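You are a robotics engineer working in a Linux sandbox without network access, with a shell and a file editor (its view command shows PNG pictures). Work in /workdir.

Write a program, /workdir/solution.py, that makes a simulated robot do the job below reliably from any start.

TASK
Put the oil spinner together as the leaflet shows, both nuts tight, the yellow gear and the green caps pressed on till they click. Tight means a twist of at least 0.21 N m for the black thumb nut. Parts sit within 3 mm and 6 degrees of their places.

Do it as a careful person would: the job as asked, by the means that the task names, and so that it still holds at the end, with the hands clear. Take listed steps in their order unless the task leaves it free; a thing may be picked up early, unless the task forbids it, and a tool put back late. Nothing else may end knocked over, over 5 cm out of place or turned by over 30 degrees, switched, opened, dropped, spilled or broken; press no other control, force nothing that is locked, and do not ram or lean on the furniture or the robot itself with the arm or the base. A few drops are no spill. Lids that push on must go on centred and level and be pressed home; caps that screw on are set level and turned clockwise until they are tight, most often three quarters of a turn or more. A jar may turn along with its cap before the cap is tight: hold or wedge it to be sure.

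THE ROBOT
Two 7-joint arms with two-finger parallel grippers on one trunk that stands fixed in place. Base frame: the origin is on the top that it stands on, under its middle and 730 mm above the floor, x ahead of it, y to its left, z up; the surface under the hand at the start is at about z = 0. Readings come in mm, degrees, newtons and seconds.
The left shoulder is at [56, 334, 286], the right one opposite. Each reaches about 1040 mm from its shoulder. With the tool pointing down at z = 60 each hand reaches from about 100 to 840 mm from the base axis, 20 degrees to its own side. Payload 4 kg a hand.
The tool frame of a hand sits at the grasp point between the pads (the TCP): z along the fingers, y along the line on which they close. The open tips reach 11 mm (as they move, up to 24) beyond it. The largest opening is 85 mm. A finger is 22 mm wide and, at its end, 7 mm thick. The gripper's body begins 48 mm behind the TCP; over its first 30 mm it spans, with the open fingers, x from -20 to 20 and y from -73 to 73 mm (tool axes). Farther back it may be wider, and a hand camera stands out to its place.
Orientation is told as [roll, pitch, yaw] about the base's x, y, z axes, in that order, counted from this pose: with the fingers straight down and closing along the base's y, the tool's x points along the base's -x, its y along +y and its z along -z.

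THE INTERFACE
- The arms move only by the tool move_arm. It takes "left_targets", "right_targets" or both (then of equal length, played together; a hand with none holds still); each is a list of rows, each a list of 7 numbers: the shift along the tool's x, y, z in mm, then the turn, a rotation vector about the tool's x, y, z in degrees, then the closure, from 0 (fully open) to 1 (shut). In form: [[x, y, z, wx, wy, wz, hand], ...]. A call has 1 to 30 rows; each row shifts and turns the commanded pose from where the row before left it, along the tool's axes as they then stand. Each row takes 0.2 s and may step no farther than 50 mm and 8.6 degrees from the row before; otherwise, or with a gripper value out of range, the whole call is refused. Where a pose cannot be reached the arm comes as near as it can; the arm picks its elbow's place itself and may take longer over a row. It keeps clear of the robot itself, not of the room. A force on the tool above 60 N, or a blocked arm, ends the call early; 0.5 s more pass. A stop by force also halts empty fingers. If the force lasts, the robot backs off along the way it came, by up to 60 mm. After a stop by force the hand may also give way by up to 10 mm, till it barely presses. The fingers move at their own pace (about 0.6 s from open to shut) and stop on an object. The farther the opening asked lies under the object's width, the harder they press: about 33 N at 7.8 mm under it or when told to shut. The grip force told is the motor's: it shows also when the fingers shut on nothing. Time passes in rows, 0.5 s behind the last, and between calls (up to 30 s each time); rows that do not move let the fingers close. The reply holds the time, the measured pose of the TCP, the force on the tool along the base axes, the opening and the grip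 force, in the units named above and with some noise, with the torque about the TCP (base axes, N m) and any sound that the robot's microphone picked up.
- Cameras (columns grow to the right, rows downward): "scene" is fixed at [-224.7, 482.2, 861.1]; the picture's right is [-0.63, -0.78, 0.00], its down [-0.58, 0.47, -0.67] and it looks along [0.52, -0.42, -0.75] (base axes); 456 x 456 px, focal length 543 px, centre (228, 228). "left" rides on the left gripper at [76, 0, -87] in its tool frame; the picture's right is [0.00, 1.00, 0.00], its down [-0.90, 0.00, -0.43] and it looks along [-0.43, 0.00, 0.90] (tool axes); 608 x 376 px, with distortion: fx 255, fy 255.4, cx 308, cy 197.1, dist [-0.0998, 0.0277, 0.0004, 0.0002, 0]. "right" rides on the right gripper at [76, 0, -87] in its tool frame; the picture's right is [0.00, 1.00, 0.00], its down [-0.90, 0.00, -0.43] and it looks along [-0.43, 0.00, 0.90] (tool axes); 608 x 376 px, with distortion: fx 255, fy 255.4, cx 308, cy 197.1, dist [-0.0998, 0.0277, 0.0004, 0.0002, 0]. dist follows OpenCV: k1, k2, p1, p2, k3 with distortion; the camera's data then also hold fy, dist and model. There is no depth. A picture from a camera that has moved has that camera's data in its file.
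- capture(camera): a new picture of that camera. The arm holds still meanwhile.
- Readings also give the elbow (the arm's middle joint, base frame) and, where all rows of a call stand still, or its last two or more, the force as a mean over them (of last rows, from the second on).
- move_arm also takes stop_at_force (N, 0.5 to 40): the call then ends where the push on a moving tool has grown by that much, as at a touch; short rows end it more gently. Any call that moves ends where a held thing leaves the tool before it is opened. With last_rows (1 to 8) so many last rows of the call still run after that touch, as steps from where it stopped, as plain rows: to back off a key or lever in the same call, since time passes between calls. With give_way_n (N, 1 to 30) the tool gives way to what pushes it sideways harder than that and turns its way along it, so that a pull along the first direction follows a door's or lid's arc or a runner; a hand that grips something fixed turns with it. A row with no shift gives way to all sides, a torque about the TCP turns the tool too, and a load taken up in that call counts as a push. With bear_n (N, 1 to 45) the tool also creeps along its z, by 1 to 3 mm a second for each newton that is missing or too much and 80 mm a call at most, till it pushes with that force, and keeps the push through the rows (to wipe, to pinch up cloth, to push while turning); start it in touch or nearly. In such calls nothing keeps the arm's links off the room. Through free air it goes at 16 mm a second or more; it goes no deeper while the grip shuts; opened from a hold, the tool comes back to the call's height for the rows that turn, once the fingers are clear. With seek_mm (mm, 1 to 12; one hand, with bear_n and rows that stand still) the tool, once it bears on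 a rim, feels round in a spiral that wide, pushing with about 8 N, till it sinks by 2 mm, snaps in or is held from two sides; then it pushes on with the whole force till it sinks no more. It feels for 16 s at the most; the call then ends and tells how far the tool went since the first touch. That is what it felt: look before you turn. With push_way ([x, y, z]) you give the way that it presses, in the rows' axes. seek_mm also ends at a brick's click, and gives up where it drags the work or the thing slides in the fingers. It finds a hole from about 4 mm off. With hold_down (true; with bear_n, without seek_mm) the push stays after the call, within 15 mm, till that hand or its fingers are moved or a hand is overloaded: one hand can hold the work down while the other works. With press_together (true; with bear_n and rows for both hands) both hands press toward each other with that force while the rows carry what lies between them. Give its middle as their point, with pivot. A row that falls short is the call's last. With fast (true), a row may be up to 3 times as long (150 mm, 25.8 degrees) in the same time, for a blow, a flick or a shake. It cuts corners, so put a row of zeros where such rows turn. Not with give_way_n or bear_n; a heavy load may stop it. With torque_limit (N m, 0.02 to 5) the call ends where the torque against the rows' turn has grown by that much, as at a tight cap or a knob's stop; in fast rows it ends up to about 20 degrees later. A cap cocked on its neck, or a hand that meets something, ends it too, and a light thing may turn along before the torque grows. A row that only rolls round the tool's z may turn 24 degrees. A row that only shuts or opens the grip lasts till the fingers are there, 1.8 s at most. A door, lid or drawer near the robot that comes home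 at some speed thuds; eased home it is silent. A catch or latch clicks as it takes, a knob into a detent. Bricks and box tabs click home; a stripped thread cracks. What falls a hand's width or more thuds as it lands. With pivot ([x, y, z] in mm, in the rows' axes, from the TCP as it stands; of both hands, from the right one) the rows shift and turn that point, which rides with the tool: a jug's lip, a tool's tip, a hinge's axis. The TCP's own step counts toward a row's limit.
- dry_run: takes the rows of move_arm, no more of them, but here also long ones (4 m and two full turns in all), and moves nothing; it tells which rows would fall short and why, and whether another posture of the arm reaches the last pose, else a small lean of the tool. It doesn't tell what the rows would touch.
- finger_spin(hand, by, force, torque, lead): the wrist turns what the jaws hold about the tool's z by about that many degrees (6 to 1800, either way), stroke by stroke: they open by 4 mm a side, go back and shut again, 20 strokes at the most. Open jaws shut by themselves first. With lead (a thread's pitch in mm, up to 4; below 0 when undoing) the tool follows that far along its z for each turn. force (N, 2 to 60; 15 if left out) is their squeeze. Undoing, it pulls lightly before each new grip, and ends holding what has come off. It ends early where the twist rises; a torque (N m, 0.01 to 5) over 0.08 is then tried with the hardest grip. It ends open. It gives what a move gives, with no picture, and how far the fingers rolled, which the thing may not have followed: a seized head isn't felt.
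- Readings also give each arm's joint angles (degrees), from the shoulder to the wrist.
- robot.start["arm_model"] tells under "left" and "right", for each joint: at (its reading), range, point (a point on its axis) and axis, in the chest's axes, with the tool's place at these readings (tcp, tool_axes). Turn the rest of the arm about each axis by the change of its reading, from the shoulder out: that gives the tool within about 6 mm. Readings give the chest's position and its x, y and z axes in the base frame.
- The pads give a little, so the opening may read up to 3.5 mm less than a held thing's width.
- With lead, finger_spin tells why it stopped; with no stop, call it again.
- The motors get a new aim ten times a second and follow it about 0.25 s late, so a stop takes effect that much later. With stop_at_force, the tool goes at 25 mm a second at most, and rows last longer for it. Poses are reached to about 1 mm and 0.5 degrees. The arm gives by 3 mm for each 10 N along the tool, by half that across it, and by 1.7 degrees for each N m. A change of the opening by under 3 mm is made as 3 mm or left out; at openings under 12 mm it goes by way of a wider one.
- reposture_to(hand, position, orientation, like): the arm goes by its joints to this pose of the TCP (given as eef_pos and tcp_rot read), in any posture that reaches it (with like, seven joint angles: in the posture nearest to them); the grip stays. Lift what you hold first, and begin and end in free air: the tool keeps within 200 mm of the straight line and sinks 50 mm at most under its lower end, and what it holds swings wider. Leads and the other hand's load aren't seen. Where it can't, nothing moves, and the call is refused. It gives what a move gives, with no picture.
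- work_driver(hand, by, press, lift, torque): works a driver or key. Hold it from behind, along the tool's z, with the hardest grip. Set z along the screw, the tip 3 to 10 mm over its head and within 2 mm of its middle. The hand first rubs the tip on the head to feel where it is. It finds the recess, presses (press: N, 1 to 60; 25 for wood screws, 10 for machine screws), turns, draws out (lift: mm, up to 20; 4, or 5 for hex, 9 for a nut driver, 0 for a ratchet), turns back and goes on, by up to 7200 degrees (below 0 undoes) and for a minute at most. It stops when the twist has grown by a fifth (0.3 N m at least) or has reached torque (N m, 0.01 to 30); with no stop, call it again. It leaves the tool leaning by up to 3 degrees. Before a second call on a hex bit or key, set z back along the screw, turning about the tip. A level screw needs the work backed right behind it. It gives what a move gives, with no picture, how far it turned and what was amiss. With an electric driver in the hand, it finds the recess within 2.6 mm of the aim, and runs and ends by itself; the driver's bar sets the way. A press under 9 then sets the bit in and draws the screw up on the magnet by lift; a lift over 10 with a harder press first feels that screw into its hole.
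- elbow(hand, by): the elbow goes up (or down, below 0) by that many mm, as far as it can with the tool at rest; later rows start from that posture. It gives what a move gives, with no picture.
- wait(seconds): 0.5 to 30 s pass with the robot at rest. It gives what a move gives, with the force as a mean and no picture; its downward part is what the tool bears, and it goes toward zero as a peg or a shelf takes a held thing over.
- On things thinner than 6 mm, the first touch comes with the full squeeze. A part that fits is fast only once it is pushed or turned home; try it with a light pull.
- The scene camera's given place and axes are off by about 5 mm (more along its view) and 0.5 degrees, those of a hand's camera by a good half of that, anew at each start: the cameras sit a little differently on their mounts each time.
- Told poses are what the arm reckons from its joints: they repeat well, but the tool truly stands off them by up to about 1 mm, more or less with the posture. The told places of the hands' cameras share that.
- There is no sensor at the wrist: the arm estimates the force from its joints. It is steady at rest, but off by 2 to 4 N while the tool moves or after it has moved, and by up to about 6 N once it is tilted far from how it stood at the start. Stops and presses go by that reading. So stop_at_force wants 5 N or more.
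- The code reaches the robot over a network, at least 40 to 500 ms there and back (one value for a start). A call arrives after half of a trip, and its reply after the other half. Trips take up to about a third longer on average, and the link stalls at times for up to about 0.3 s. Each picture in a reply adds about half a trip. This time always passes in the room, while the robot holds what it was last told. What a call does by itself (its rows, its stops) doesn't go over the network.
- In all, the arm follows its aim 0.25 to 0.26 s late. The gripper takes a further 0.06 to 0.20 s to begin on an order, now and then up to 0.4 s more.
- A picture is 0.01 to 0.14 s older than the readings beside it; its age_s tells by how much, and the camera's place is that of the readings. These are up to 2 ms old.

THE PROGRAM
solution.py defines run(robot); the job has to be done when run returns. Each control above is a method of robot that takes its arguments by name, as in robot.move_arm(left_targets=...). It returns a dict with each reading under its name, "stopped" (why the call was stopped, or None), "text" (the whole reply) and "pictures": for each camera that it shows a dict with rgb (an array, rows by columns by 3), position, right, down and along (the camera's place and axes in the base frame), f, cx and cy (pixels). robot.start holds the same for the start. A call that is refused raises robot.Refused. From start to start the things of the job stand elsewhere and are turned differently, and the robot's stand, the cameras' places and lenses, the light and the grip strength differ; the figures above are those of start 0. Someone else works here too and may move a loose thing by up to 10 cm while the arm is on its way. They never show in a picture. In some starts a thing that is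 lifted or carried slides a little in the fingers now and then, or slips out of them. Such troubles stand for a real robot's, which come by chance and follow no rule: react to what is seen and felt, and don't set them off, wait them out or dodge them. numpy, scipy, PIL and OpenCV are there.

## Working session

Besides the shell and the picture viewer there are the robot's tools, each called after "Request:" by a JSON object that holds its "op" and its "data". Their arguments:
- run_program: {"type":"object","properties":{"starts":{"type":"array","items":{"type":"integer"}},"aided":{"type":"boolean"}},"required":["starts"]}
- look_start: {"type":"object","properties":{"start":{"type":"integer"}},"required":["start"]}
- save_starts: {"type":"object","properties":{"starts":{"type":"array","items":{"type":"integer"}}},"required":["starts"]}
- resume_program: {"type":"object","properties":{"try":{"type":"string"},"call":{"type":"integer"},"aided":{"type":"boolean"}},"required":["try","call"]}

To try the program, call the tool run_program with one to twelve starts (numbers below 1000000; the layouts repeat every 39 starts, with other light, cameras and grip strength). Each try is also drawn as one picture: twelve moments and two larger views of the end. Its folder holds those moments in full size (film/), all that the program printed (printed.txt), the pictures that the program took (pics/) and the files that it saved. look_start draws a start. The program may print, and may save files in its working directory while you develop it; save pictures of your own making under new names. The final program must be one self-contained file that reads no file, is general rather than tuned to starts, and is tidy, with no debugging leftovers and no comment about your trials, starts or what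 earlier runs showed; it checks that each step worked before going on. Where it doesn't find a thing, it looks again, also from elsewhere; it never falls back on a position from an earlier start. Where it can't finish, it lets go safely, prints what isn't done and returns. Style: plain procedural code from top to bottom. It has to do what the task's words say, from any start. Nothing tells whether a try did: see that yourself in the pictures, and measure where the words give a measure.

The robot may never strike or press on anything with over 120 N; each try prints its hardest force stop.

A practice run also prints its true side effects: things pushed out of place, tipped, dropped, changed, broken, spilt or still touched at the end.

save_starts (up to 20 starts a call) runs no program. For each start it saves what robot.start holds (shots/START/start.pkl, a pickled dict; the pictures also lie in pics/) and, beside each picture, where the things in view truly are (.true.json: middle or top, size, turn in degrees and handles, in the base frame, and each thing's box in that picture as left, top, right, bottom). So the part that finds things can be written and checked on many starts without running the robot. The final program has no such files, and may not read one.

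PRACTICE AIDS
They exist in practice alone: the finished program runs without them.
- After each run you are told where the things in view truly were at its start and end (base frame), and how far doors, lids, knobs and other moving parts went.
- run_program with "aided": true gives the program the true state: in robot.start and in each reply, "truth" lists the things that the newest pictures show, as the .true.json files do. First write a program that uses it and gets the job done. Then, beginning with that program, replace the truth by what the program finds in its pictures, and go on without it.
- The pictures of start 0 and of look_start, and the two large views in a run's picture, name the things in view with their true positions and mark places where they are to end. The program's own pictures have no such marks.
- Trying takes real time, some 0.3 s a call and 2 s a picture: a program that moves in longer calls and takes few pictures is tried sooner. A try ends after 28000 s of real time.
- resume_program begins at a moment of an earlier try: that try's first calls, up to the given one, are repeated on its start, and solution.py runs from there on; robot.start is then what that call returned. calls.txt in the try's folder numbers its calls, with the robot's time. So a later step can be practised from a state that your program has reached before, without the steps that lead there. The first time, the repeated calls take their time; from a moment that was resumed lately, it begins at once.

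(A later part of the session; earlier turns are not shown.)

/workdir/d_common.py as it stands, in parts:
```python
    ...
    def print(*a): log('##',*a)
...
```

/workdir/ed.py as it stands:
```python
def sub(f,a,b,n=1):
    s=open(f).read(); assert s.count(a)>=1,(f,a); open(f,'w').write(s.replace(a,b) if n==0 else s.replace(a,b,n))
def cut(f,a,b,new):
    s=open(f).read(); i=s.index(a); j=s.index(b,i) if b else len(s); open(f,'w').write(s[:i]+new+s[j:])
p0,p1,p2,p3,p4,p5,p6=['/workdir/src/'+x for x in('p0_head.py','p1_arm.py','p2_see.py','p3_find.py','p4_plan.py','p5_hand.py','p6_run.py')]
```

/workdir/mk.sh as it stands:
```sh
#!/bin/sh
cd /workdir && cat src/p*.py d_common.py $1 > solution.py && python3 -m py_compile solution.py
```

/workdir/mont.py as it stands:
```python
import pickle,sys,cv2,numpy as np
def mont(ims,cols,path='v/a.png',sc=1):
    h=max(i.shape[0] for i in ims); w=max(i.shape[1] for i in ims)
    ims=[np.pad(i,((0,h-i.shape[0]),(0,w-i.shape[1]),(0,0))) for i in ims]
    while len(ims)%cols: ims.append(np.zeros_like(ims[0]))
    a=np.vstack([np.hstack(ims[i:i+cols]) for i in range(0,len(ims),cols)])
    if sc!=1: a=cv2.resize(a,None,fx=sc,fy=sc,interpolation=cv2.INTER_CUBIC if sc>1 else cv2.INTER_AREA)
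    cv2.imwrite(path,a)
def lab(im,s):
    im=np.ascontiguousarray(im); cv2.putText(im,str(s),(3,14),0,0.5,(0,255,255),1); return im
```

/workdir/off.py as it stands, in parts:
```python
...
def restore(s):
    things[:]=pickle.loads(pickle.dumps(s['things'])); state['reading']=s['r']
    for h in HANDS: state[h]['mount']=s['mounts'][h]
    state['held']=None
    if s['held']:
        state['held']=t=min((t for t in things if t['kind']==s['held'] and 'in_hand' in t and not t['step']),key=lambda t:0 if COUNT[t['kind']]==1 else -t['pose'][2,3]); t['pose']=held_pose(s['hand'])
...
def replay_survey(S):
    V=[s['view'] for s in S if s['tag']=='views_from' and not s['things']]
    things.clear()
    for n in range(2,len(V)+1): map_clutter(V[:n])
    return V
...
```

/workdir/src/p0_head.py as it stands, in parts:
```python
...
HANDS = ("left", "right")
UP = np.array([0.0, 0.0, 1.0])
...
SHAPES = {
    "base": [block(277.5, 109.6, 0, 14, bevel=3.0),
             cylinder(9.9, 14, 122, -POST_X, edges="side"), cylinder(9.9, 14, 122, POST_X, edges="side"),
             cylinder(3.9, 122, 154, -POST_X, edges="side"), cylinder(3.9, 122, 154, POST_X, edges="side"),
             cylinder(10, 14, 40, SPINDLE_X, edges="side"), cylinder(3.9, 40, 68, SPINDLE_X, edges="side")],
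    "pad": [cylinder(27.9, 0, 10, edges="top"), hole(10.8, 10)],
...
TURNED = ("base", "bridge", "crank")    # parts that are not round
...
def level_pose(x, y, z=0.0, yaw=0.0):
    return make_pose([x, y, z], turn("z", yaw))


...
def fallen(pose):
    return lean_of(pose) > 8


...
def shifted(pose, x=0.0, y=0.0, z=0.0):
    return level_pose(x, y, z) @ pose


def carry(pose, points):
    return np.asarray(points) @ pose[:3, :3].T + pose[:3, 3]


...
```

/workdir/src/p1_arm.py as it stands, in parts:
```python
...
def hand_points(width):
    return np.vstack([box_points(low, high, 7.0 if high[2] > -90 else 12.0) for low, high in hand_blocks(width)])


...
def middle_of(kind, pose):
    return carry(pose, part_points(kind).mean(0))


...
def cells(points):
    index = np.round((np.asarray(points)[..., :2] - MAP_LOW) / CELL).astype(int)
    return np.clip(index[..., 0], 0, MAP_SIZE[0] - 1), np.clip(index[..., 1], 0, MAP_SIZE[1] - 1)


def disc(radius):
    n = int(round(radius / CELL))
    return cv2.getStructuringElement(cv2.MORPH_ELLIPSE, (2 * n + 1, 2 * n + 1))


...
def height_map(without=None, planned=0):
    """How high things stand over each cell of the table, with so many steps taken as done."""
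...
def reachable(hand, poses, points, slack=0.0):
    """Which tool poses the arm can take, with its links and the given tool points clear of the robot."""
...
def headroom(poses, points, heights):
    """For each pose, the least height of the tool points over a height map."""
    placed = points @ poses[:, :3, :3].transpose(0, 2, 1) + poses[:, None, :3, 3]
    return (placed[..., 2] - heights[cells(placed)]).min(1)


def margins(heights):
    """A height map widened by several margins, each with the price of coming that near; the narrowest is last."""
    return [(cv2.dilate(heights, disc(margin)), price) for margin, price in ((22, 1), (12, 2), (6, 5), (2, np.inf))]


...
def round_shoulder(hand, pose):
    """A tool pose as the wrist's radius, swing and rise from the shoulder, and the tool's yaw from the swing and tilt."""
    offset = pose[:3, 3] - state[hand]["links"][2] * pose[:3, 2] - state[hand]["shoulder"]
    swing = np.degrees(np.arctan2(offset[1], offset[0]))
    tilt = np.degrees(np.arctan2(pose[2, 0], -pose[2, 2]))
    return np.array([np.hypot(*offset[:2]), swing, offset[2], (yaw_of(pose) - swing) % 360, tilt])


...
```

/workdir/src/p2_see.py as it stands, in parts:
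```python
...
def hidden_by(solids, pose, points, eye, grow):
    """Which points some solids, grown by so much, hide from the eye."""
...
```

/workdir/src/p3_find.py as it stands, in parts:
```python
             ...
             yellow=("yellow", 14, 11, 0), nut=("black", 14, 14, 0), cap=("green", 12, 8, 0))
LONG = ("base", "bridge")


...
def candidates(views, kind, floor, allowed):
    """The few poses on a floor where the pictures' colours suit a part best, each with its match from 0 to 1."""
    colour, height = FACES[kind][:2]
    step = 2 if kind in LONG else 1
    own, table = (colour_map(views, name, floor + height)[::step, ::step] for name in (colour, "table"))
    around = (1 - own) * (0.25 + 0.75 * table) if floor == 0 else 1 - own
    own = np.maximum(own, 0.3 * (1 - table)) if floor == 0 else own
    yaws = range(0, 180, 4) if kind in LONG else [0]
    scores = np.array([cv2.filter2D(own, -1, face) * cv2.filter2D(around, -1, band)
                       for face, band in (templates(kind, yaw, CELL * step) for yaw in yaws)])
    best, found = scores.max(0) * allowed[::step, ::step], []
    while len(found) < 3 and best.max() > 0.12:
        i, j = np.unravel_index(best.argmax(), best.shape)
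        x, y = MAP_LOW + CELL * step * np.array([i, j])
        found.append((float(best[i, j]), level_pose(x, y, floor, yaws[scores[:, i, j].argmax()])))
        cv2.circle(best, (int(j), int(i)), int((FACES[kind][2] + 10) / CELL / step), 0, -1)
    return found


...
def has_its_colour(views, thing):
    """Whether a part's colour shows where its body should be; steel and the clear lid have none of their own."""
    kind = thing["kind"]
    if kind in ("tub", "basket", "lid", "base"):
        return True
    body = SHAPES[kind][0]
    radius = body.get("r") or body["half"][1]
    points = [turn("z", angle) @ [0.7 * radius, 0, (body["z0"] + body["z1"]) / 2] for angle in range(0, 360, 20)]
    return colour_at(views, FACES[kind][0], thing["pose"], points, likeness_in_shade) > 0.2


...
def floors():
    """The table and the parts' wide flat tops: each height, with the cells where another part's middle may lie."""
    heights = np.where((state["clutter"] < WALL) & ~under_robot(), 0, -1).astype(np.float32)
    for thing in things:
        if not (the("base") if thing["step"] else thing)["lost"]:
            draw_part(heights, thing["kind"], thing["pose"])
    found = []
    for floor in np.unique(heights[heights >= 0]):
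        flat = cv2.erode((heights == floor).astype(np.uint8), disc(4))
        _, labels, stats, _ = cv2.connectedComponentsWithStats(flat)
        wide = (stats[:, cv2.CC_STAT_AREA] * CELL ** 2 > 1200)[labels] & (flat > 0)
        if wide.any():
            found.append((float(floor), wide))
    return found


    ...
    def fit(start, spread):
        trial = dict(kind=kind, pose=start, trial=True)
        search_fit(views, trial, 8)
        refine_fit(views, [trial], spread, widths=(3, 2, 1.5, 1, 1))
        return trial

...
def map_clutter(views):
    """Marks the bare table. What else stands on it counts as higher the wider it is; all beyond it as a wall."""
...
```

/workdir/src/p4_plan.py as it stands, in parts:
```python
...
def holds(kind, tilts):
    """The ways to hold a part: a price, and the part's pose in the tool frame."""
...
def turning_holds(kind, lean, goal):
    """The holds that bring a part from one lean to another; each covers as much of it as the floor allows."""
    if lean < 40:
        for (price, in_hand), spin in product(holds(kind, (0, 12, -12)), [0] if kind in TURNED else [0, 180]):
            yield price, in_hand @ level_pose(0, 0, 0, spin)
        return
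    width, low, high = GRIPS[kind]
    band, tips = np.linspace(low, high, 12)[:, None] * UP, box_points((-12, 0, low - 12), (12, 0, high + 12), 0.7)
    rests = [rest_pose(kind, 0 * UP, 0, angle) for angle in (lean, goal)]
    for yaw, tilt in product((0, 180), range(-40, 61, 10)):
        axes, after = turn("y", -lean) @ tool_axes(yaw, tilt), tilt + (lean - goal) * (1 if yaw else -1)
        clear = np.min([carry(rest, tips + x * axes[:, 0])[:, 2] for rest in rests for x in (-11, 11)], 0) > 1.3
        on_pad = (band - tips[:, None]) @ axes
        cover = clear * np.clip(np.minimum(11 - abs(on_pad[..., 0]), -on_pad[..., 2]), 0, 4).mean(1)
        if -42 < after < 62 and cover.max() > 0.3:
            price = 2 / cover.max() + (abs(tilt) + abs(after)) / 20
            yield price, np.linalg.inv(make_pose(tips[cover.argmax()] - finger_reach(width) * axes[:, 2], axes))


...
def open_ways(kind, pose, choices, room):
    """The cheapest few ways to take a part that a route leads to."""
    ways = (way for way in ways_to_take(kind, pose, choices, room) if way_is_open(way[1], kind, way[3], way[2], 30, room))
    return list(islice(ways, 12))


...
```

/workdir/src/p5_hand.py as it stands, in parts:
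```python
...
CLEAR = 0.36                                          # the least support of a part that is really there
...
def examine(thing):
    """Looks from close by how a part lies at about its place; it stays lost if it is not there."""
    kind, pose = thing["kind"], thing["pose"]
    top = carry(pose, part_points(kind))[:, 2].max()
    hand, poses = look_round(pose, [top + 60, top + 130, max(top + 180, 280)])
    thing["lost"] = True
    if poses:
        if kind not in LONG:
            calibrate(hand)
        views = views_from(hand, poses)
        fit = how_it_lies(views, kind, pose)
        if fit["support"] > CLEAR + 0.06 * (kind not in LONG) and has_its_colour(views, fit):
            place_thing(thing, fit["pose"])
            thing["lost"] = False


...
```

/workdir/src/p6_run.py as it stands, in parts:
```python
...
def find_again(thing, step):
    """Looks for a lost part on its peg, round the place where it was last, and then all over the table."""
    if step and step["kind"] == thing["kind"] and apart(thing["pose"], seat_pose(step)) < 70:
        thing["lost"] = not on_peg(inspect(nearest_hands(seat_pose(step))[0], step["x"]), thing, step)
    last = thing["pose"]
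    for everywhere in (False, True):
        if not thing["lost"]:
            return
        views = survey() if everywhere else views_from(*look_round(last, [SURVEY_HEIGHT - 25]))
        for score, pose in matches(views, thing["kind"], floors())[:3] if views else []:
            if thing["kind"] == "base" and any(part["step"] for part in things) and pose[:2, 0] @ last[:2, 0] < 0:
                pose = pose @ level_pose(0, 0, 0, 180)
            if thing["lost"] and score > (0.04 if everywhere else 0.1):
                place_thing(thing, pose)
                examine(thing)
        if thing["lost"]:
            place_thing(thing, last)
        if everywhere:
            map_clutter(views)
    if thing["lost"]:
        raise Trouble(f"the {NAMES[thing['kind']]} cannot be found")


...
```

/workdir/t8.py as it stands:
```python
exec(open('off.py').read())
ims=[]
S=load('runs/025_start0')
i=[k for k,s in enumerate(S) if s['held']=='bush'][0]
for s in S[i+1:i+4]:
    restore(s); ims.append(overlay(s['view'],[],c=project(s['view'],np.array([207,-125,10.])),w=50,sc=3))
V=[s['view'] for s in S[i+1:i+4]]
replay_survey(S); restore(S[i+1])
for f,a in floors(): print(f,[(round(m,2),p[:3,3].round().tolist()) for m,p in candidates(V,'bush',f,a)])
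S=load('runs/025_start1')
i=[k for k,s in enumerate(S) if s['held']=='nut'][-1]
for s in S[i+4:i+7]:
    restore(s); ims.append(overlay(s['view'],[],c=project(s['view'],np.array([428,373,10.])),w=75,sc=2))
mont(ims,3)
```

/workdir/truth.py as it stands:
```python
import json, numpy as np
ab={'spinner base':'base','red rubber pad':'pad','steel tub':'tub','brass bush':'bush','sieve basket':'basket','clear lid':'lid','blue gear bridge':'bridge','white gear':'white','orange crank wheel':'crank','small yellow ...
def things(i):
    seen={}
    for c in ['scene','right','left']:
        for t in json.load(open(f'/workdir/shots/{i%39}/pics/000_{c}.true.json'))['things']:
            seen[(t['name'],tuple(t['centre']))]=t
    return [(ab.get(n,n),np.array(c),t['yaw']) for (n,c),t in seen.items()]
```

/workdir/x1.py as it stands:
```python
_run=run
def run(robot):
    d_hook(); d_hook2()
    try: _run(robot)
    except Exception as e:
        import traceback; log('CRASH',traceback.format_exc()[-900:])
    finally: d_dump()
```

View /workdir/v/a.png

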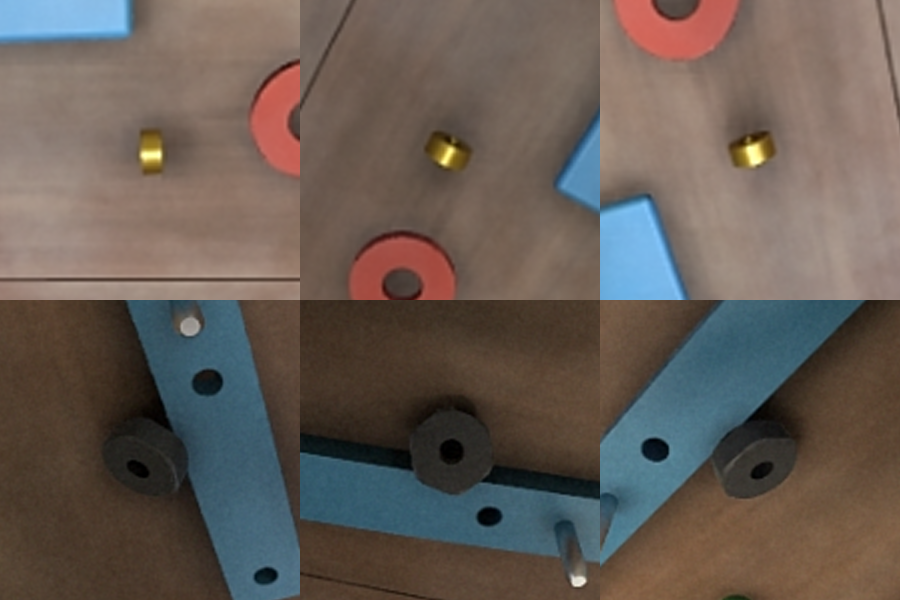

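```bash
cd /workdir; cat > /tmp/e.py <<'EOF'
from ed import *
sub(p3,'''    around = (1 - own) * (0.25 + 0.75 * table) if floor == 0 else 1 - own
    own = np.maximum(own, 0.3 * (1 - table)) if floor == 0 else own
''','''    around, power = 1 - own, 3
    if floor == 0:
        around, power = around * (0.25 + 0.75 * table), 1
        own = np.maximum(own, 0.3 * (1 - table)) * cv2.dilate(allowed.astype(np.uint8), disc(4))[::step, ::step]
''')
sub(p3,'cv2.filter2D(around, -1, band)\n','cv2.filter2D(around, -1, band) ** power\n')
sub(p3,'''    found = []
    for floor in np.unique''','''    found, heights = [], np.round(heights)
    for floor in np.unique''')
sub(p5,'''        if fit["support"] > CLEAR + 0.06 * (kind not in LONG) and has_its_colour(views, fit):
''','''        middle = middle_of(kind, fit["pose"])
        taken = any(hidden_by(SHAPES[near["kind"]], near["pose"], middle[None], middle + UP, 0)[0]
                    for near in things if not near["lost"] and not near["step"])
        if fit["support"] > (CLEAR if kind in LARGE else 0.48) and has_its_colour(views, fit) and not taken:
''')
sub(p3,'LONG = ("base", "bridge")','LONG = ("base", "bridge")\nLARGE = LONG + ("tub", "basket", "lid")')
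sub(p3,'''    if kind in ("tub", "basket", "lid", "base"):''','''    if kind in LARGE and kind != "bridge":''')
sub(p4,'''        for (price, in_hand), spin in product(holds(kind, (0, 12, -12)), [0] if kind in TURNED else [0, 180]):
            yield price, in_hand @ level_pose(0, 0, 0, spin)
''','''        spins = [0] if kind in TURNED else [0, 180]
        for (price, in_hand), spin, x, z in product(holds(kind, (0, 15, -15, 30, -30)), spins, (0, -7, 7), (0, 4)):
            yield price / 2 + abs(x) + z, shifted(in_hand, x, 0, z) @ level_pose(0, 0, 0, spin)
''')
sub(p6,'floors())[:3] if views','floors())[:4] if views')
EOF
python3 /tmp/e.py; sed -i 's/^mont.*//' t8.py; cat >> t8.py <<'EOF'
replay_survey(S); restore(S[i+8]); t=[t for t in things if t['kind']=='nut' and fallen(t['pose'])][0]
print([(round(w[0],1),w[1],w[2][:3,3].round(1)) for w in open_ways('nut',t['pose'],list(turning_holds('nut',30,0)),margins(height_map(t)))])
EOF
python3 t8.py; ./mk.sh x1.py
```

```text
0.0 [(0.38, [288.0, -494.0, 0.0]), (0.35, [206.0, -126.0, 0.0]), (0.34, [506.0, 68.0, 0.0])]
3.0 [(0.16, [294.0, 292.0, 3.0])]
10.0 [(0.12, [362.0, -296.0, 10.0])]
12.0 [(0.28, [176.0, -346.0, 12.0]), (0.23, [162.0, -312.0, 12.0]), (0.17, [180.0, -302.0, 12.0])]
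14.0 []
[]
```

```bash
cd /workdir; cat >> t8.py <<'EOF'
print(t['pose'].round(2)); H=height_map(t); room=margins(H)
for price,ih in turning_holds('nut',30,0):
    T=(t['pose']@np.linalg.inv(ih))[None]; P=hand_points(44)
    hr=headroom(T,P,room[-1][0])[0]
    if hr>-3: print(round(price,1),round(hr,1),[bool(reachable(h,T,P)[0]) for h in HANDS],round_shoulder('left',T[0]).round())
EOF
python3 t8.py | tail -30
```

```text
0.0 [(0.38, [288.0, -494.0, 0.0]), (0.35, [206.0, -126.0, 0.0]), (0.34, [506.0, 68.0, 0.0])]
3.0 [(0.16, [294.0, 292.0, 3.0])]
10.0 [(0.12, [362.0, -296.0, 10.0])]
12.0 [(0.28, [176.0, -346.0, 12.0]), (0.23, [162.0, -312.0, 12.0]), (0.17, [180.0, -302.0, 12.0])]
14.0 []
[]
[[  0.83  -0.29   0.47 425.28]
 [  0.25   0.96   0.14 371.7 ]
 [ -0.49  -0.     0.87   3.98]
 [  0.     0.     0.     1.  ]]
```

```bash
cd /workdir; cat >> t8.py <<'EOF'
for price,ih in list(turning_holds('nut',30,0))[::7]:
    T=(t['pose']@np.linalg.inv(ih)); Q=carry(T,P); d=Q[:,2]-room[-1][0][cells(Q)]; j=d.argmin()
    print(round(price,1),d[j].round(1),Q[j].round(),P[j].round())
i,j=cells(t['pose'][:3,3]); print(H[i-20:i+20:2,j-20:j+20:2].astype(int))
EOF
python3 t8.py | tail -30
```

```text
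 [  0.     0.     0.     1.  ]]
0.0 -67.2 [412. 391.  14.] [11. 22. 23.]
4.0 -60.1 [412. 399.  18.] [-11. -30.  23.]
10.0 -61.4 [409. 398.  24.] [11. 30. 23.]
14.0 -51.4 [418. 400.  16.] [-11. -30.  23.]
10.0 -58.9 [417. 400.  13.] [11. 30. 23.]
14.0 -86.6 [566. 399.  24.] [ 96.  15. -79.]
6.0 -67.7 [411. 398.  14.] [-11. -30.  23.]
10.0 -63.7 [413. 391.  18.] [11. 22. 23.]
13.0 -134.0 [569. 400. -24.] [ 96.  15. -79.]
[[ 0 63 63 63 63 63 63 63 65 67 67 67 67 67 67 70 70 70 70 70]
 [67 67 67 70 70 70 70 70 71 74 74 74 74 74 75 77 78 78 78 78]
 [74 75 75 77 78 78 78 78 78 80 81 81 81 81 82 83 85 85 85 85]
 [81 82 82 83 85 85 85 85 85 87 88 88 88 88 89 90 92 92 92 92]
 [88 89 89 90 92 92 92 92 93 94 96 96 96 96 96 94 93 93 92 92]
 [96 96 96 94 93 92 92 92 92 91 90 88 88 88 88 87 85 85 85 85]
 [88 88 88 87 85 85 85 85 85 85 83 81 81 81 81 80 78 78 78 78]
 [81 81 81 80 78 78 78 78 78 78 75 74 74 74 74 74 71 71 70 70]
 [74 74 74 74 71 70 70 70 70 70 70 67 67 67 67 67 65 65 63 63]
 [67 67 67 67 65 63 63 63 63 63 63  0  0  0  0  0  0  0  0  0]
 [ 0  0  0  0  0  0  0  0  0  0  0  0  0  0  0  0  0  0  0  0]
 [ 0  0  0  0  0  0  0  0  0  0  0  0  0  0  0  0  0  0  0  0]
 [ 0  0  0  0  0  0  0  0  0  0  0  0  0  0  0  0  0  0  0  0]
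 [ 0  0  0  0  0  0  0  0  0  0  0  0  0  0  0  0  0  0  0  0]
 [ 0  0  0  0  0  0  0  0  0  0  0  0  0  0  0  0  0  0  0  0]
 [ 0  0  0  0  0  0  0  0  0  0  0  0  0  0  0  0  0  0  0  0]
 [ 0  0  0  0  0  0  0  0  0  0  0  0  0  0  0  0  0  0  0  0]
 [ 0  0  0  0  0  0  0  0  0  0  0  0  0 63 63  0  0  0  0  0]
 [ 0  0  0  0  0  0  0  0  0  0  0 63 67 70 67 65  0  0  0  0]
 [ 0  0  0  0  0  0  0  0  0  0 63 67 72 75 75 70 63  0  0  0]]
```

```bash
cd /workdir; cat >> off.py <<'EOF'
def replay_to(S,s):
    V=replay_survey(S); restore(next(x for x in S if len(x['things'])>=14)); map_clutter(V); restore(s); return V
EOF
sed -i 's/^replay_survey(S); restore(S\[i+8\])/replay_to(S,S[i+8])/; /^i,j=cells/d; /^for price,ih in list/,+2d' t8.py; python3 t8.py | tail -22
```

```text
3.0 1.0 [True, False] [454.   8.  47. 188. -15.]
7.0 4.9 [True, False] [455.   9.  51. 188. -15.]
10.0 1.4 [True, False] [447.   8.  49. 189. -15.]
14.0 5.2 [True, False] [448.   8.  53. 189. -15.]
3.0 1.0 [False, False] [454.   8.  47.   8.  15.]
7.0 4.9 [False, False] [455.   9.  51.   8.  15.]
10.0 1.4 [False, False] [447.   8.  49.   9.  15.]
14.0 5.2 [False, False] [448.   8.  53.   9.  15.]
10.0 0.6 [False, False] [461.   9.  45.   8.  15.]
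14.0 4.5 [False, False] [462.   9.  49.   8.  15.]
6.0 1.9 [True, False] [370.   7.  60. 190.   0.]
10.0 5.9 [True, False] [370.   7.  64. 190.   0.]
13.0 1.9 [True, False] [377.   7.  60. 190.   0.]
17.0 5.9 [True, False] [377.   7.  64. 190.   0.]
13.0 1.8 [True, False] [363.   6.  60. 191.   0.]
17.0 5.8 [True, False] [363.   6.  64. 191.   0.]
6.0 1.9 [False, False] [370.   7.  60.  10.  -0.]
10.0 5.9 [False, False] [370.   7.  64.  10.  -0.]
13.0 1.8 [False, False] [363.   6.  60.  11.  -0.]
17.0 5.8 [False, False] [363.   6.  64.  11.  -0.]
13.0 1.9 [False, False] [377.   7.  60.  10.  -0.]
17.0 5.9 [False, False] [377.   7.  64.  10.  -0.]
```

Request:
{"op": "run_program", "data": {"starts": [5,6,7,39,10,13], "aided": true}}

```text
start 5: the program ran to its end; ended at 1492 s after 699 calls; force stops 0; side effects: none; picture: runs/026_start5/film.png
truly, at the start (base frame, mm): spinner base middle [298.0, 309.0, 77.0], turned -84.0 degrees; red rubber pad middle [21.0, 182.0, 5.0], turned -81.0 degrees; steel tub middle [171.0, 597.0, 37.0], turned 103.0 degrees; brass bush middle [194.0, -2.0, 5.0], turned 176.0 degrees; sieve basket middle [338.0, 573.0, 50.0], turned -179.0 degrees; clear lid middle [490.0, 31.0, 13.0], turned -4.0 degrees; blue gear bridge middle [405.0, 311.0, 19.0], turned -90.0 degrees; white gear middle [160.0, 241.0, 6.0], turned -141.0 degrees; orange crank wheel middle [229.0, -88.0, 23.0], turned -81.0 degrees; small yellow gear middle [251.0, 8.0, 12.0], turned -124.0 degrees; black thumb nut middle [152.0, 371.0, 8.0], turned 162.0 degrees; black thumb nut middle [460.0, 339.0, 8.0], turned 58.0 degrees; green axle cap middle [178.0, 460.0, 9.0], turned -133.0 degrees; green axle cap middle [382.0, 125.0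, 9.0], turned 173.0 degrees; leaflet middle [609.0, 369.0, 133.0], turned -89.0 degrees; short brown divider middle [432.0, -180.0, 27.0], turned -90.0 degrees
truly, at the end (base frame, mm): spinner base middle [298.0, 309.0, 77.0], turned -84.0 degrees; steel tub middle [295.0, 338.0, 61.0], turned 79.0 degrees; sieve basket middle [295.0, 338.0, 100.0], turned 139.0 degrees; clear lid middle [295.0, 338.0, 105.0], turned 32.0 degrees; blue gear bridge middle [299.0, 310.0, 141.0], turned -84.0 degrees; white gear middle [299.0, 309.0, 140.0], turned -121.0 degrees; orange crank wheel middle [304.0, 259.0, 157.0], turned -84.0 degrees; small yellow gear middle [295.0, 338.0, 147.0], turned -136.0 degrees; black thumb nut middle [285.0, 429.0, 142.0], turned 121.0 degrees; black thumb nut middle [311.0, 188.0, 142.0], turned -148.0 degrees; green axle cap middle [299.0, 309.0, 156.0], turned 105.0 degrees; green axle cap middle [304.0, 259.0, 156.0], turned 133.0 degrees

start 6: the program ran to its end; ended at 2319 s after 1189 calls; force stops 0; side effects: none; picture: runs/026_start6/film.png
truly, at the start (base frame, mm): spinner base middle [216.0, -23.0, 77.0], turned 176.0 degrees; red rubber pad middle [130.0, -149.0, 5.0], turned 76.0 degrees; steel tub middle [252.0, 310.0, 37.0], turned -14.0 degrees; brass bush middle [224.0, -125.0, 5.0], turned -68.0 degrees; sieve basket middle [490.0, 206.0, 50.0], turned 92.0 degrees; clear lid middle [418.0, -339.0, 13.0], turned -81.0 degrees; blue gear bridge middle [418.0, -28.0, 19.0], turned -88.0 degrees; white gear middle [160.0, -437.0, 6.0], turned 115.0 degrees; orange crank wheel middle [235.0, -350.0, 23.0], turned -122.0 degrees; small yellow gear middle [303.0, -195.0, 12.0], turned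 2.0 degrees; black thumb nut middle [217.0, 127.0, 8.0], turned 119.0 degrees; black thumb nut middle [483.0, 19.0, 8.0], turned 11.0 degrees; green axle cap middle [402.0, 213.0, 9.0], turned -124.0 degrees; green axle cap middle [353.0, -160.0, 9.0], turned -71.0 degrees; leaflet middle [634.0, -90.0, 133.0], turned -90.0 degrees
truly, at the end (base frame, mm): spinner base middle [216.0, -23.0, 77.0], turned 176.0 degrees; steel tub middle [246.0, -26.0, 61.0], turned -33.0 degrees; sieve basket middle [244.0, -26.0, 100.0], turned 34.0 degrees; clear lid middle [245.0, -25.0, 105.0], turned -24.0 degrees; blue gear bridge middle [216.0, -23.0, 141.0], turned 176.0 degrees; white gear middle [216.0, -23.0, 140.0], turned 172.0 degrees; orange crank wheel middle [165.0, -20.0, 157.0], turned 176.0 degrees; small yellow gear middle [244.0, -26.0, 147.0], turned -15.0 degrees; black thumb nut middle [337.0, -32.0, 142.0], turned 58.0 degrees; black thumb nut middle [95.0, -14.0, 142.0], turned -68.0 degrees; green axle cap middle [166.0, -20.0, 156.0], turned -116.0 degrees; green axle cap middle [215.0, -23.0, 156.0], turned -40.0 degrees

start 7: the program ran to its end; ended at 1760 s after 948 calls; force stops 0; side effects: none; picture: runs/026_start7/film.png
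truly, at the start (base frame, mm): spinner base middle [189.0, 177.0, 77.0], turned -169.0 degrees; red rubber pad middle [127.0, 40.0, 5.0], turned 18.0 degrees; steel tub middle [197.0, 382.0, 37.0], turned 86.0 degrees; brass bush middle [123.0, -85.0, 5.0], turned 23.0 degrees; sieve basket middle [409.0, 475.0, 50.0], turned -86.0 degrees; clear lid middle [384.0, -105.0, 13.0], turned -177.0 degrees; blue gear bridge middle [430.0, 241.0, 19.0], turned -93.0 degrees; white gear middle [362.0, 34.0, 6.0], turned -139.0 degrees; orange crank wheel middle [250.0, -144.0, 23.0], turned 167.0 degrees; small yellow gear middle [367.0, 310.0, 12.0], turned 7.0 degrees; black thumb nut middle [260.0, 612.0, 8.0], turned -80.0 degrees; black thumb nut middle [489.0, 354.0, 8.0], turned 150.0 degrees; green axle cap middle [488.0, 156.0, 9.0], turned -30.0 degrees; green axle cap middle [481.0, 255.0, 9.0], turned -143.0 degrees; leaflet middle [630.0, 209.0, 133.0], turned -90.0 degrees
truly, at the end (base frame, mm): spinner base middle [189.0, 177.0, 77.0], turned -169.0 degrees; steel tub middle [218.0, 182.0, 61.0], turned 97.0 degrees; sieve basket middle [218.0, 183.0, 100.0], turned -150.0 degrees; clear lid middle [218.0, 182.0, 105.0], turned -166.0 degrees; blue gear bridge middle [188.0, 177.0, 141.0], turned -169.0 degrees; white gear middle [362.0, 34.0, 6.0], turned -139.0 degrees; orange crank wheel middle [250.0, -144.0, 23.0], turned 167.0 degrees; small yellow gear middle [367.0, 310.0, 12.0], turned 7.0 degrees; black thumb nut middle [276.0, 516.0, 8.0], turned -17.0 degrees; black thumb nut middle [308.0, 200.0, 142.0], turned -18.0 degrees; green axle cap middle [488.0, 156.0, 9.0], turned -30.0 degrees; green axle cap middle [481.0, 255.0, 9.0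], turned -143.0 degrees

start 39: the program ran to its end; ended at 2058 s after 1095 calls; force stops 0; side effects: none; picture: runs/026_start39/film.png
truly, at the start (base frame, mm): spinner base middle [312.0, 24.0, 77.0], turned -88.0 degrees; red rubber pad middle [222.0, -201.0, 5.0], turned 47.0 degrees; steel tub middle [297.0, 314.0, 37.0], turned 72.0 degrees; brass bush middle [201.0, -94.0, 5.0], turned -28.0 degrees; sieve basket middle [486.0, 345.0, 50.0], turned 106.0 degrees; clear lid middle [431.0, -299.0, 13.0], turned 8.0 degrees; blue gear bridge middle [409.0, 18.0, 19.0], turned -90.0 degrees; white gear middle [140.0, 57.0, 6.0], turned -161.0 degrees; orange crank wheel middle [200.0, -327.0, 23.0], turned 20.0 degrees; small yellow gear middle [492.0, 64.0, 12.0], turned -114.0 degrees; black thumb nut middle [153.0, 178.0, 8.0], turned -109.0 degrees; black thumb nut middle [452.0, 196.0, 8.0], turned -67.0 degrees; green axle cap middle [218.0, 117.0, 9.0], turned -2.0 degrees; green axle cap middle [498.0, -91.0, 9.0], turned 94.0 degrees; leaflet middle [634.0, 10.0, 133.0], turned -90.0 degrees; short brown divider middle [432.0, -480.0, 27.0], turned -90.0 degrees
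truly, at the end (base frame, mm): spinner base middle [313.0, 24.0, 77.0], turned -89.0 degrees; steel tub middle [312.0, 53.0, 61.0], turned -18.0 degrees; sieve basket middle [312.0, 53.0, 100.0], turned 63.0 degrees; clear lid middle [312.0, 52.0, 105.0], turned 70.0 degrees; blue gear bridge middle [313.0, 23.0, 141.0], turned -88.0 degrees; white gear middle [313.0, 22.0, 140.0], turned -145.0 degrees; orange crank wheel middle [315.0, -27.0, 157.0], turned -89.0 degrees; small yellow gear middle [312.0, 53.0, 147.0], turned 147.0 degrees; black thumb nut middle [309.0, 145.0, 142.0], turned -103.0 degrees; green axle cap middle [313.0, 22.0, 155.0], turned -7.0 degrees

start 10: the program ran to its end; ended at 668 s after 331 calls; force stops 0; side effects: none; picture: runs/026_start10/film.png
truly, at the start (base frame, mm): spinner base middle [278.0, 140.0, 77.0], turned -92.0 degrees; red rubber pad middle [166.0, -63.0, 5.0], turned -71.0 degrees; steel tub middle [262.0, 404.0, 37.0], turned -83.0 degrees; brass bush middle [226.0, -194.0, 5.0], turned -108.0 degrees; sieve basket middle [532.0, 439.0, 50.0], turned -107.0 degrees; clear lid middle [479.0, -169.0, 13.0], turned 91.0 degrees; blue gear bridge middle [389.0, 168.0, 19.0], turned -88.0 degrees; white gear middle [475.0, 0.0, 6.0], turned 98.0 degrees; orange crank wheel middle [141.0, 99.0, 23.0], turned 138.0 degrees; small yellow gear middle [337.0, -40.0, 12.0], turned -111.0 degrees; black thumb nut middle [427.0, 441.0, 8.0], turned -91.0 degrees; black thumb nut middle [117.0, 191.0, 8.0], turned -140.0 degrees; green axle cap middle [482.0, 125.0, 9.0], turned -1.0 degrees; green axle cap middle [464.0, 291.0, 9.0], turned 31.0 degrees; leaflet middle [614.0, 138.0, 133.0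], turned -91.0 degrees; short brown divider middle [432.0, -380.0, 27.0], turned -90.0 degrees
truly, at the end (base frame, mm): spinner base middle [278.0, 140.0, 77.0], turned -92.0 degrees; steel tub middle [279.0, 168.0, 61.0], turned 123.0 degrees; sieve basket middle [278.0, 169.0, 100.0], turned -154.0 degrees; clear lid middle [280.0, 169.0, 105.0], turned 105.0 degrees; blue gear bridge middle [364.0, 118.0, 19.0], turned -89.0 degrees; white gear middle [475.0, 0.0, 6.0], turned 98.0 degrees; orange crank wheel middle [141.0, 99.0, 23.0], turned 138.0 degrees; small yellow gear middle [337.0, -40.0, 12.0], turned -111.0 degrees; black thumb nut middle [427.0, 441.0, 8.0], turned -91.0 degrees; black thumb nut middle [117.0, 191.0, 8.0], turned -140.0 degrees; green axle cap middle [482.0, 125.0, 9.0], turned -1.0 degrees; green axle cap middle [464.0, 291.0, 9.0], turned 31.0 degrees

start 13: the program ran to its end; ended at 253 s after 124 calls; force stops 0; side effects: none; picture: runs/026_start13/film.png
truly, at the start (base frame, mm): spinner base middle [206.0, 98.0, 77.0], turned -92.0 degrees; red rubber pad middle [93.0, -37.0, 5.0], turned -105.0 degrees; steel tub middle [142.0, 477.0, 37.0], turned -96.0 degrees; brass bush middle [65.0, 178.0, 5.0], turned 12.0 degrees; sieve basket middle [435.0, 448.0, 50.0], turned 101.0 degrees; clear lid middle [382.0, -155.0, 13.0], turned -89.0 degrees; blue gear bridge middle [352.0, 166.0, 19.0], turned -90.0 degrees; white gear middle [322.0, -286.0, 6.0], turned -68.0 degrees; orange crank wheel middle [186.0, -169.0, 23.0], turned -85.0 degrees; small yellow gear middle [119.0, -174.0, 12.0], turned 125.0 degrees; black thumb nut middle [283.0, 353.0, 8.0], turned -56.0 degrees; black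 thumb nut middle [355.0, -30.0, 8.0], turned 14.0 degrees; green axle cap middle [81.0, 58.0, 9.0], turned -153.0 degrees; green axle cap middle [234.0, -94.0, 9.0], turned -66.0 degrees; leaflet middle [582.0, 124.0, 133.0], turned -90.0 degrees; short brown divider middle [382.0, -380.0, 27.0], turned -90.0 degrees
truly, at the end (base frame, mm): spinner base middle [206.0, 98.0, 77.0], turned -92.0 degrees; red rubber pad middle [93.0, -37.0, 5.0], turned -105.0 degrees; steel tub middle [142.0, 477.0, 37.0], turned -96.0 degrees; brass bush middle [65.0, 178.0, 5.0], turned 12.0 degrees; sieve basket middle [435.0, 448.0, 50.0], turned 101.0 degrees; clear lid middle [382.0, -155.0, 13.0], turned -89.0 degrees; blue gear bridge middle [371.0, 181.0, 19.0], turned 120.0 degrees; white gear middle [322.0, -286.0, 6.0], turned -68.0 degrees; orange crank wheel middle [186.0, -169.0, 23.0], turned -85.0 degrees; small yellow gear middle [119.0, -174.0, 12.0], turned 125.0 degrees; black thumb nut middle [283.0, 353.0, 8.0], turned -56.0 degrees; black thumb nut middle [355.0, -30.0, 8.0], turned 14.0 degrees; green axle cap middle [81.0, 58.0, 9.0], turned -153.0 degrees; green axle cap middle [234.0, -94.0, 9.0], turned -66.0 degrees
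```

```bash
cd /workdir; python3 rep.py 026 | cut -c1-210
```

```text
===== 026_start10
   15 ## red pad: the gear bridge is not where it was
   16 LOCATE bridge 0.66 [364.0, 119.0, 0.0] -89 [([364.0, 118.0], 0.0, -89.0, 0)] [0.18, 0.12]
   17 ## LIES bridge 3 lean 0 sup 0.40 ev -23 col 0.98 [365.0, 118.0, 0.0] [([364.0, 118.0], 0.0, -89.0, 0)]
   24 hold pad:l0 true [0.5, -0.3, 0.4] 0 used [0.0, 0.0, 0.0] sup 0
   26 hold pad:l0 true [0.1, 0.5, 0.1] 0 used [0.0, 0.0, 0.0] sup 0Traceback (most recent call last):
  File "/workdir/rep.py", line 24, in <module>
    sup=max(float(x) for x in re.findall(r'\(([\d.]+),',l)); col=float(re.search(r'col (\S+)',l)[1])
ValueError: max() iterable argument is empty
```

```bash
cd /workdir; sed -i "s#L=open(d+'/log.txt').read().split('\\\\n')#L=re.sub(r'np.float\\\\d+\\\\((.*?)\\\\)',r'\\\\1',open(d+'/log.txt').read()).split('\\\\n')#" rep.py; grep -n "L=" rep.py; python3 rep.py 026 | cut -c1-200
```

```text
4:    try: L=re.sub(r'np.float\d+\((.*?)\)',r'\1',open(d+'/log.txt').read()).split('\n')
===== 026_start10
   15 ## red pad: the gear bridge is not where it was
   16 LOCATE bridge 0.66 [364.0, 119.0, 0.0] -89 [([364.0, 118.0], 0.0, -89.0, 0)] [0.18, 0.12]
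   17 ## LIES bridge 3 lean 0 sup 0.40 ev -23 col 0.98 [365.0, 118.0, 0.0] [([364.0, 118.0], 0.0, -89.0, 0)]
   83 ## gear bridge: no hand can take the gear bridge
   85 ## gear bridge: no hand can take the gear bridge
   87 ## gear bridge: no hand can take the gear bridge
   89 ## gear bridge: no hand can take the gear bridge
   91 ## gear bridge: no hand can take the gear bridge
   93 ## gear bridge: no hand can take the gear bridge
   95 ## gear bridge: no hand can take the gear bridge
   97 ## gear bridge: no hand can take the gear bridge
   98 ## Not put on: gear bridge, thumb nut, thumb nut, yellow gear, white gear, crank wheel, green cap, green cap
   bri:r1 pad:l0 tub:l0 bus:l0 bas:l0 lid:l0
===== 026_start13
   23 ## red pad: no hand can take the red pad
   25 ## red pad: no hand can take the red pad
   27 ## red pad: no hand can take the red pad
   29 ## red pad: no hand can take the red pad
   31 ## red pad: no hand can take the red pad
   33 ## red pad: no hand can take the red pad
   35 ## red pad: no hand can take the red pad
   37 ## red pad: no hand can take the red pad
   38 ## Not put on: red pad, steel tub, brass bush, sieve basket, lid, gear bridge, thumb nut, thumb nut, yellow gear, white gear, crank wheel, green cap, green cap
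   bri:r0
===== 026_start39
   161 ## crank wheel: the crank wheel has shifted in the fingers
   165 LOCATE crank 0.49 [181.0, -34.0, -0.0] -121 [([182.0, -35.0], 0.0, -121.0, 0)] [0.08, 0.07]
   166 ## LIES crank 3 lean 0 sup 0.72 ev 119 col 0.36 [181.0, -34.0, -0.0] [([182.0, -35.0], 0.0, -121.0, 0)]
   176 ## crank wheel: the crank wheel has shifted in the fingers
   180 LOCATE crank 0.51 [157.0, -35.0, -0.0] -150 [([157.0, -35.0], 0.0, -150.0, 0)] [0.08, 0.05]
   181 ## LIES crank 3 lean 0 sup 0.73 ev 122 col 0.36 [157.0, -35.0, -0.0] [([157.0, -35.0], 0.0, -150.0, 0)]
   191 ## crank wheel: the crank wheel has shifted in the fingers
   195 LOCATE crank 0.42 [158.0, -35.0, -0.0] -150 [([158.0, -36.0], 0.0, -149.0, 0)] [0.06, 0.05]
   196 ## LIES crank 3 lean 0 sup 0.73 ev 125 col 0.37 [158.0, -35.0, -0.0] [([158.0, -36.0], 0.0, -149.0, 0)]
   206 ## crank wheel: the crank wheel has shifted in the fingers
   210 LOCATE crank 0.38 [154.0, -35.0, -0.0] -59 [([154.0, -35.0], 0.0, -59.0, 0)] [0.07, 0.06]
   211 ## LIES crank 3 lean 0 sup 0.74 ev 126 col 0.30 [154.0, -35.0, -0.0] [([154.0, -35.0], 0.0, -59.0, 0)]
   221 ## crank wheel: the crank wheel has shifted in the fingers
   225 LOCATE crank 0.48 [154.0, -34.0, -0.0] -31 [([154.0, -34.0], 0.0, -31.0, 0)] [0.06, 0.05]
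   226 ## LIES crank 3 lean 0 sup 0.74 ev 131 col 0.35 [154.0, -34.0, -0.0] [([154.0, -34.0], 0.0, -31.0, 0)]
   236 ## crank wheel: the crank wheel has shifted in the fingers
   240 LOCATE crank 0.49 [182.0, -35.0, -0.0] -151 [([182.0, -35.0], 0.0, -151.0, 0)] [0.08, 0.07]
   241 ## LIES crank 3 lean 0 sup 0.73 ev 124 col 0.47 [181.0, -35.0, -0.0] [([182.0, -35.0], 0.0, -151.0, 0)]
   249 ## crank wheel: the crank wheel has shifted in the fingers
   253 LOCATE crank 0.42 [155.0, -35.0, -0.0] -29 [([155.0, -35.0], 0.0, -29.0, 0)] [0.06, 0.05]
   254 ## LIES crank 3 lean 0 sup 0.74 ev 130 col 0.20 [155.0, -35.0, -0.0] [([155.0, -35.0], 0.0, -29.0, 0)]
   255 LOCATE crank 0.34 [155.0, -36.0, -0.0] -29 [([155.0, -35.0], 0.0, -29.0, 0)] [0.12, 0.06]
   256 ## LIES crank 3 lean 0 sup 0.76 ev 139 col 0.77 [155.0, -36.0, -0.0] [([155.0, -35.0], 0.0, -29.0, 0)]
   296 ## The oil spinner is together.
   bri:r8 pad:l0 tub:l0 bus:l0 bas:l0 lid:r1 bri:r3 nut:r0 nut:r0 yel:r2 whi:r0 cra:l1 cra:l1 cra:l2 cra:l1 cra:l0 cra:l3 cra:l1 cra:r3 cap:r3 cap:r3
===== 026_start5
   13 LOCATE cap 0.44 [382.0, 129.0, -0.0] 0 [([382.0, 125.0], 0.0, 173.0, 0)] [0.08, 0.07]
   50 hold tub:l0 true [0.7, 1.4, 2.6] 1 used [0.0, 0.0, 0.0] sup 0.54
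   93 lid 358 t631 slide_on/put_on l [293.7, 341.7, 128.1] op 29.6 22.4 z=92.0 ['the left tool went since the first touch: [-2.7, 2.5, -3.4]']
   104 hold bri:l1 true [-0.7, 0.6, 8.2] 1 used [-0.1, -0.3, 5.8] sup 0.69
   134 nut 463 t959 slide_on/put_on l [310.6, 189.0, 169.7] op 30.0 31.7 z=141.7 ['the left tool went since the first touch: [-2.9, 0.5, -12.3]', 'stopped in row 2 (left hand): it s
   213 ## The oil spinner is together.
   bri:l4 nut:r9/t20 pad:r11/t8 tub:l0 bus:l4/t8 bas:l0 lid:l0 bri:l1 nut:l1 nut:l9 yel:l0 whi:r6 cra:r2 cap:l8/t20 cap:l1 cap:l2
===== 026_start6
   44 ## brass bush: the brass bush is not where it was
   45 LOCATE bush 0.71 [225.0, -125.0, -0.0] 0 [([224.0, -125.0], 0.0, -68.0, 0)] [0.06, 0.06]
   46 ## LIES bush 3 lean 0 sup 0.70 ev 57 col 1.00 [225.0, -125.0, -0.0] [([224.0, -125.0], 0.0, -68.0, 0)]
   54 bush 249 t434 follow/travel l [228.1, -129.6, 99.9] op 12.0 0.0 z=74.2 ['stopped in row 4 (left hand): the held thing left the tool; the commanded pose is now the measured one
   55 ## brass bush: the left hand did not arrive (stopped in row 4 (left hand): the held thing left the tool; the commanded pose is now the measured one)
   57 LOCATE bush 0.78 [223.0, -122.0, -0.0] 0 [([223.0, -123.0], 0.0, -82.0, 0)] [0.17, 0.06]
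   58 ## LIES bush 3 lean 0 sup 0.73 ev 63 col 1.00 [223.0, -123.0, -0.0] [([223.0, -123.0], 0.0, -82.0, 0)]
   62 ## brass bush: the brass bush is not where it was
   63 LOCATE bush 0.69 [223.0, -122.0, -0.0] 0 [([223.0, -123.0], 0.0, -82.0, 0)] [0.06, 0.05]
   64 ## LIES bush 3 lean 0 sup 0.69 ev 55 col 1.00 [223.0, -122.0, -0.0] [([223.0, -123.0], 0.0, -82.0, 0)]
   80 ## sieve basket: the sieve basket is not where it was
   81 LOCATE basket 0.68 [579.0, 184.0, 0.0] 0 [([580.0, 184.0], 0.0, 92.0, 0)] [0.2, 0.1]
   82 ## LIES basket 3 lean 0 sup 0.63 ev 118 col -1.00 [580.0, 184.0, 0.0] [([580.0, 184.0], 0.0, 92.0, 0)]
   124 bridge 540 t897 follow/travel r [426.1, -42.3, 86.9] op 22.9 0.1 z=61.0 ['stopped in row 4 (right hand): the held thing left the tool; the commanded pose is now the measured one
   125 ## gear bridge: the right hand did not arrive (stopped in row 4 (right hand): the held thing left the tool; the commanded pose is now the measured one)
   127 LOCATE bridge 0.85 [417.0, -59.0, -0.0] 88 [([416.0, -59.0], 0.0, 88.0, 0)] [0.22, 0.2]
   128 ## LIES bridge 3 lean 0 sup 0.65 ev 155 col 0.95 [417.0, -59.0, -0.0] [([416.0, -59.0], 0.0, 88.0, 0)]
   152 nut 634 t1038 slide_on/put_on r [336.2, -32.5, 169.6] op 30.0 31.9 z=141.6 ['the right tool went since the first touch: [-1.0, -1.7, -12.4]', 'stopped in row 2 (right hand): 
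   164 nut 666 t1264 follow/travel r [175.0, 89.4, 143.4] op 20.4 0.0 z=114.9 ['stopped in row 20 (right hand): the held thing left the tool; the commanded pose is now the measured 
   165 ## thumb nut: the right hand did not arrive (stopped in row 20 (right hand): the held thing left the tool; the commanded pose is now the measured one)
   167 LOCATE nut 0.84 [241.0, 226.0, 0.0] 0 [([243.0, 228.0], 0.0, -22.0, 180)] [0.13, 0.07]
   168 ## LIES nut 3 lean 180 sup 0.59 ev 57 col 0.85 [243.0, 228.0, 17.0] [([243.0, 228.0], 0.0, -22.0, 180)]
   174 ## thumb nut: the thumb nut is not where it was
   175 LOCATE nut 0.90 [237.0, 231.0, -0.0] 0 [([237.0, 231.0], 0.0, -23.0, 180)] [0.23, 0.09]
   176 ## LIES nut 3 lean 180 sup 0.57 ev 50 col 0.86 [238.0, 231.0, 17.0] [([237.0, 231.0], 0.0, -23.0, 180)]
   182 hold nut:r6/t140 true [8.3, -0.0, 14.3] 179 used [0.0, 0.0, 0.0] sup 0.67
   186 ## LIES nut 3 lean 90 sup 0.51 ev 24 col 0.71 [245.0, 222.0, 14.0] [([249.0, 229.0], -6.0, -29.0, 90)]
   191 hold nut:l7/t60 true [17.4, 0.4, 13.2] 90 used [0.0, 0.0, 0.0] sup 0.64
   192 ## thumb nut: the thumb nut has shifted in the fingers
   196 LOCATE nut 0.41 [256.0, 226.0, 0.0] 0 [([253.0, 227.0], -6.0, -90.0, 90)] [0.11, 0.08]
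   197 ## LIES nut 3 lean 90 sup 0.57 ev 39 col 0.76 [245.0, 228.0, 15.0] [([253.0, 227.0], -6.0, -90.0, 90)]
   203 hold nut:r7/t60 true [15.8, -0.1, 15.1] 90 used [0.0, 0.0, 0.0] sup 0.62
   204 ## thumb nut: the thumb nut has shifted in the fingers
   208 LOCATE nut 0.39 [252.0, 225.0, 0.0] 0 [([253.0, 227.0], -6.0, -90.0, 90)] [0.16, 0.13]
   209 ## LIES nut 3 lean 90 sup 0.58 ev 42 col 0.70 [244.0, 233.0, 14.0] [([250.0, 228.0], -6.0, -121.0, 90)]
   215 hold nut:r5/t60 true [15.9, -0.4, 13.6] 90 used [0.0, 0.0, 0.0] sup 0.59
   219 ## LIES nut 3 lean 0 sup 0.58 ev 33 col 0.92 [252.0, 228.0, 0.0] [([252.0, 228.0], 0.0, 8.0, 0)]
   244 yellow 998 t2020 slide_on/put_on r [244.0, -24.8, 164.1] op 22.5 26.9 z=136.1 ['the right tool went since the first touch: [-3.0, -1.8, -13.8]', 'stopped in row 2 (right hand): 
   308 ## The oil spinner is together.
   pad:l0 tub:r0 bus:r4 bus:l5 bus:r5 bus:l9/t8 bas:l0 bas:l0 lid:r1 bri:r10/t10 bri:r3 bri:r6 nut:r0 nut:r1 nut:r6/t140 nut:r6/t140 nut:l7/t60 nut:r7/t60 nut:r5/t60 nut:r1 yel:r1 whi:r8/t20 whi:r0 cr
===== 026_start7
   140 ## thumb nut: no hand can bring the thumb nut to its seat
   166 ## thumb nut: no hand can bring the thumb nut to its seat
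   192 ## thumb nut: no hand can bring the thumb nut to its seat
   218 ## thumb nut: no hand can bring the thumb nut to its seat
   244 ## thumb nut: no hand can bring the thumb nut to its seat
   270 ## thumb nut: no hand can bring the thumb nut to its seat
   296 ## thumb nut: no hand can bring the thumb nut to its seat
   322 ## thumb nut: no hand can bring the thumb nut to its seat
   323 ## Not put on: thumb nut, yellow gear, white gear, crank wheel, green cap, green cap
   pad:r4/t8 tub:r0 bus:r1 bas:l1 lid:l0 bri:r4 nut:l6/t10 nut:l0 nut:l0 nut:l0 nut:l0 nut:l0 nut:l0 nut:l0 nut:l0 nut:l0 nut:l0 nut:l0 nut:l0 nut:l0 nut:l0 nut:l0 nut:l0 nut:l0 nut:l0 nut:l0 nut:l0 n
```

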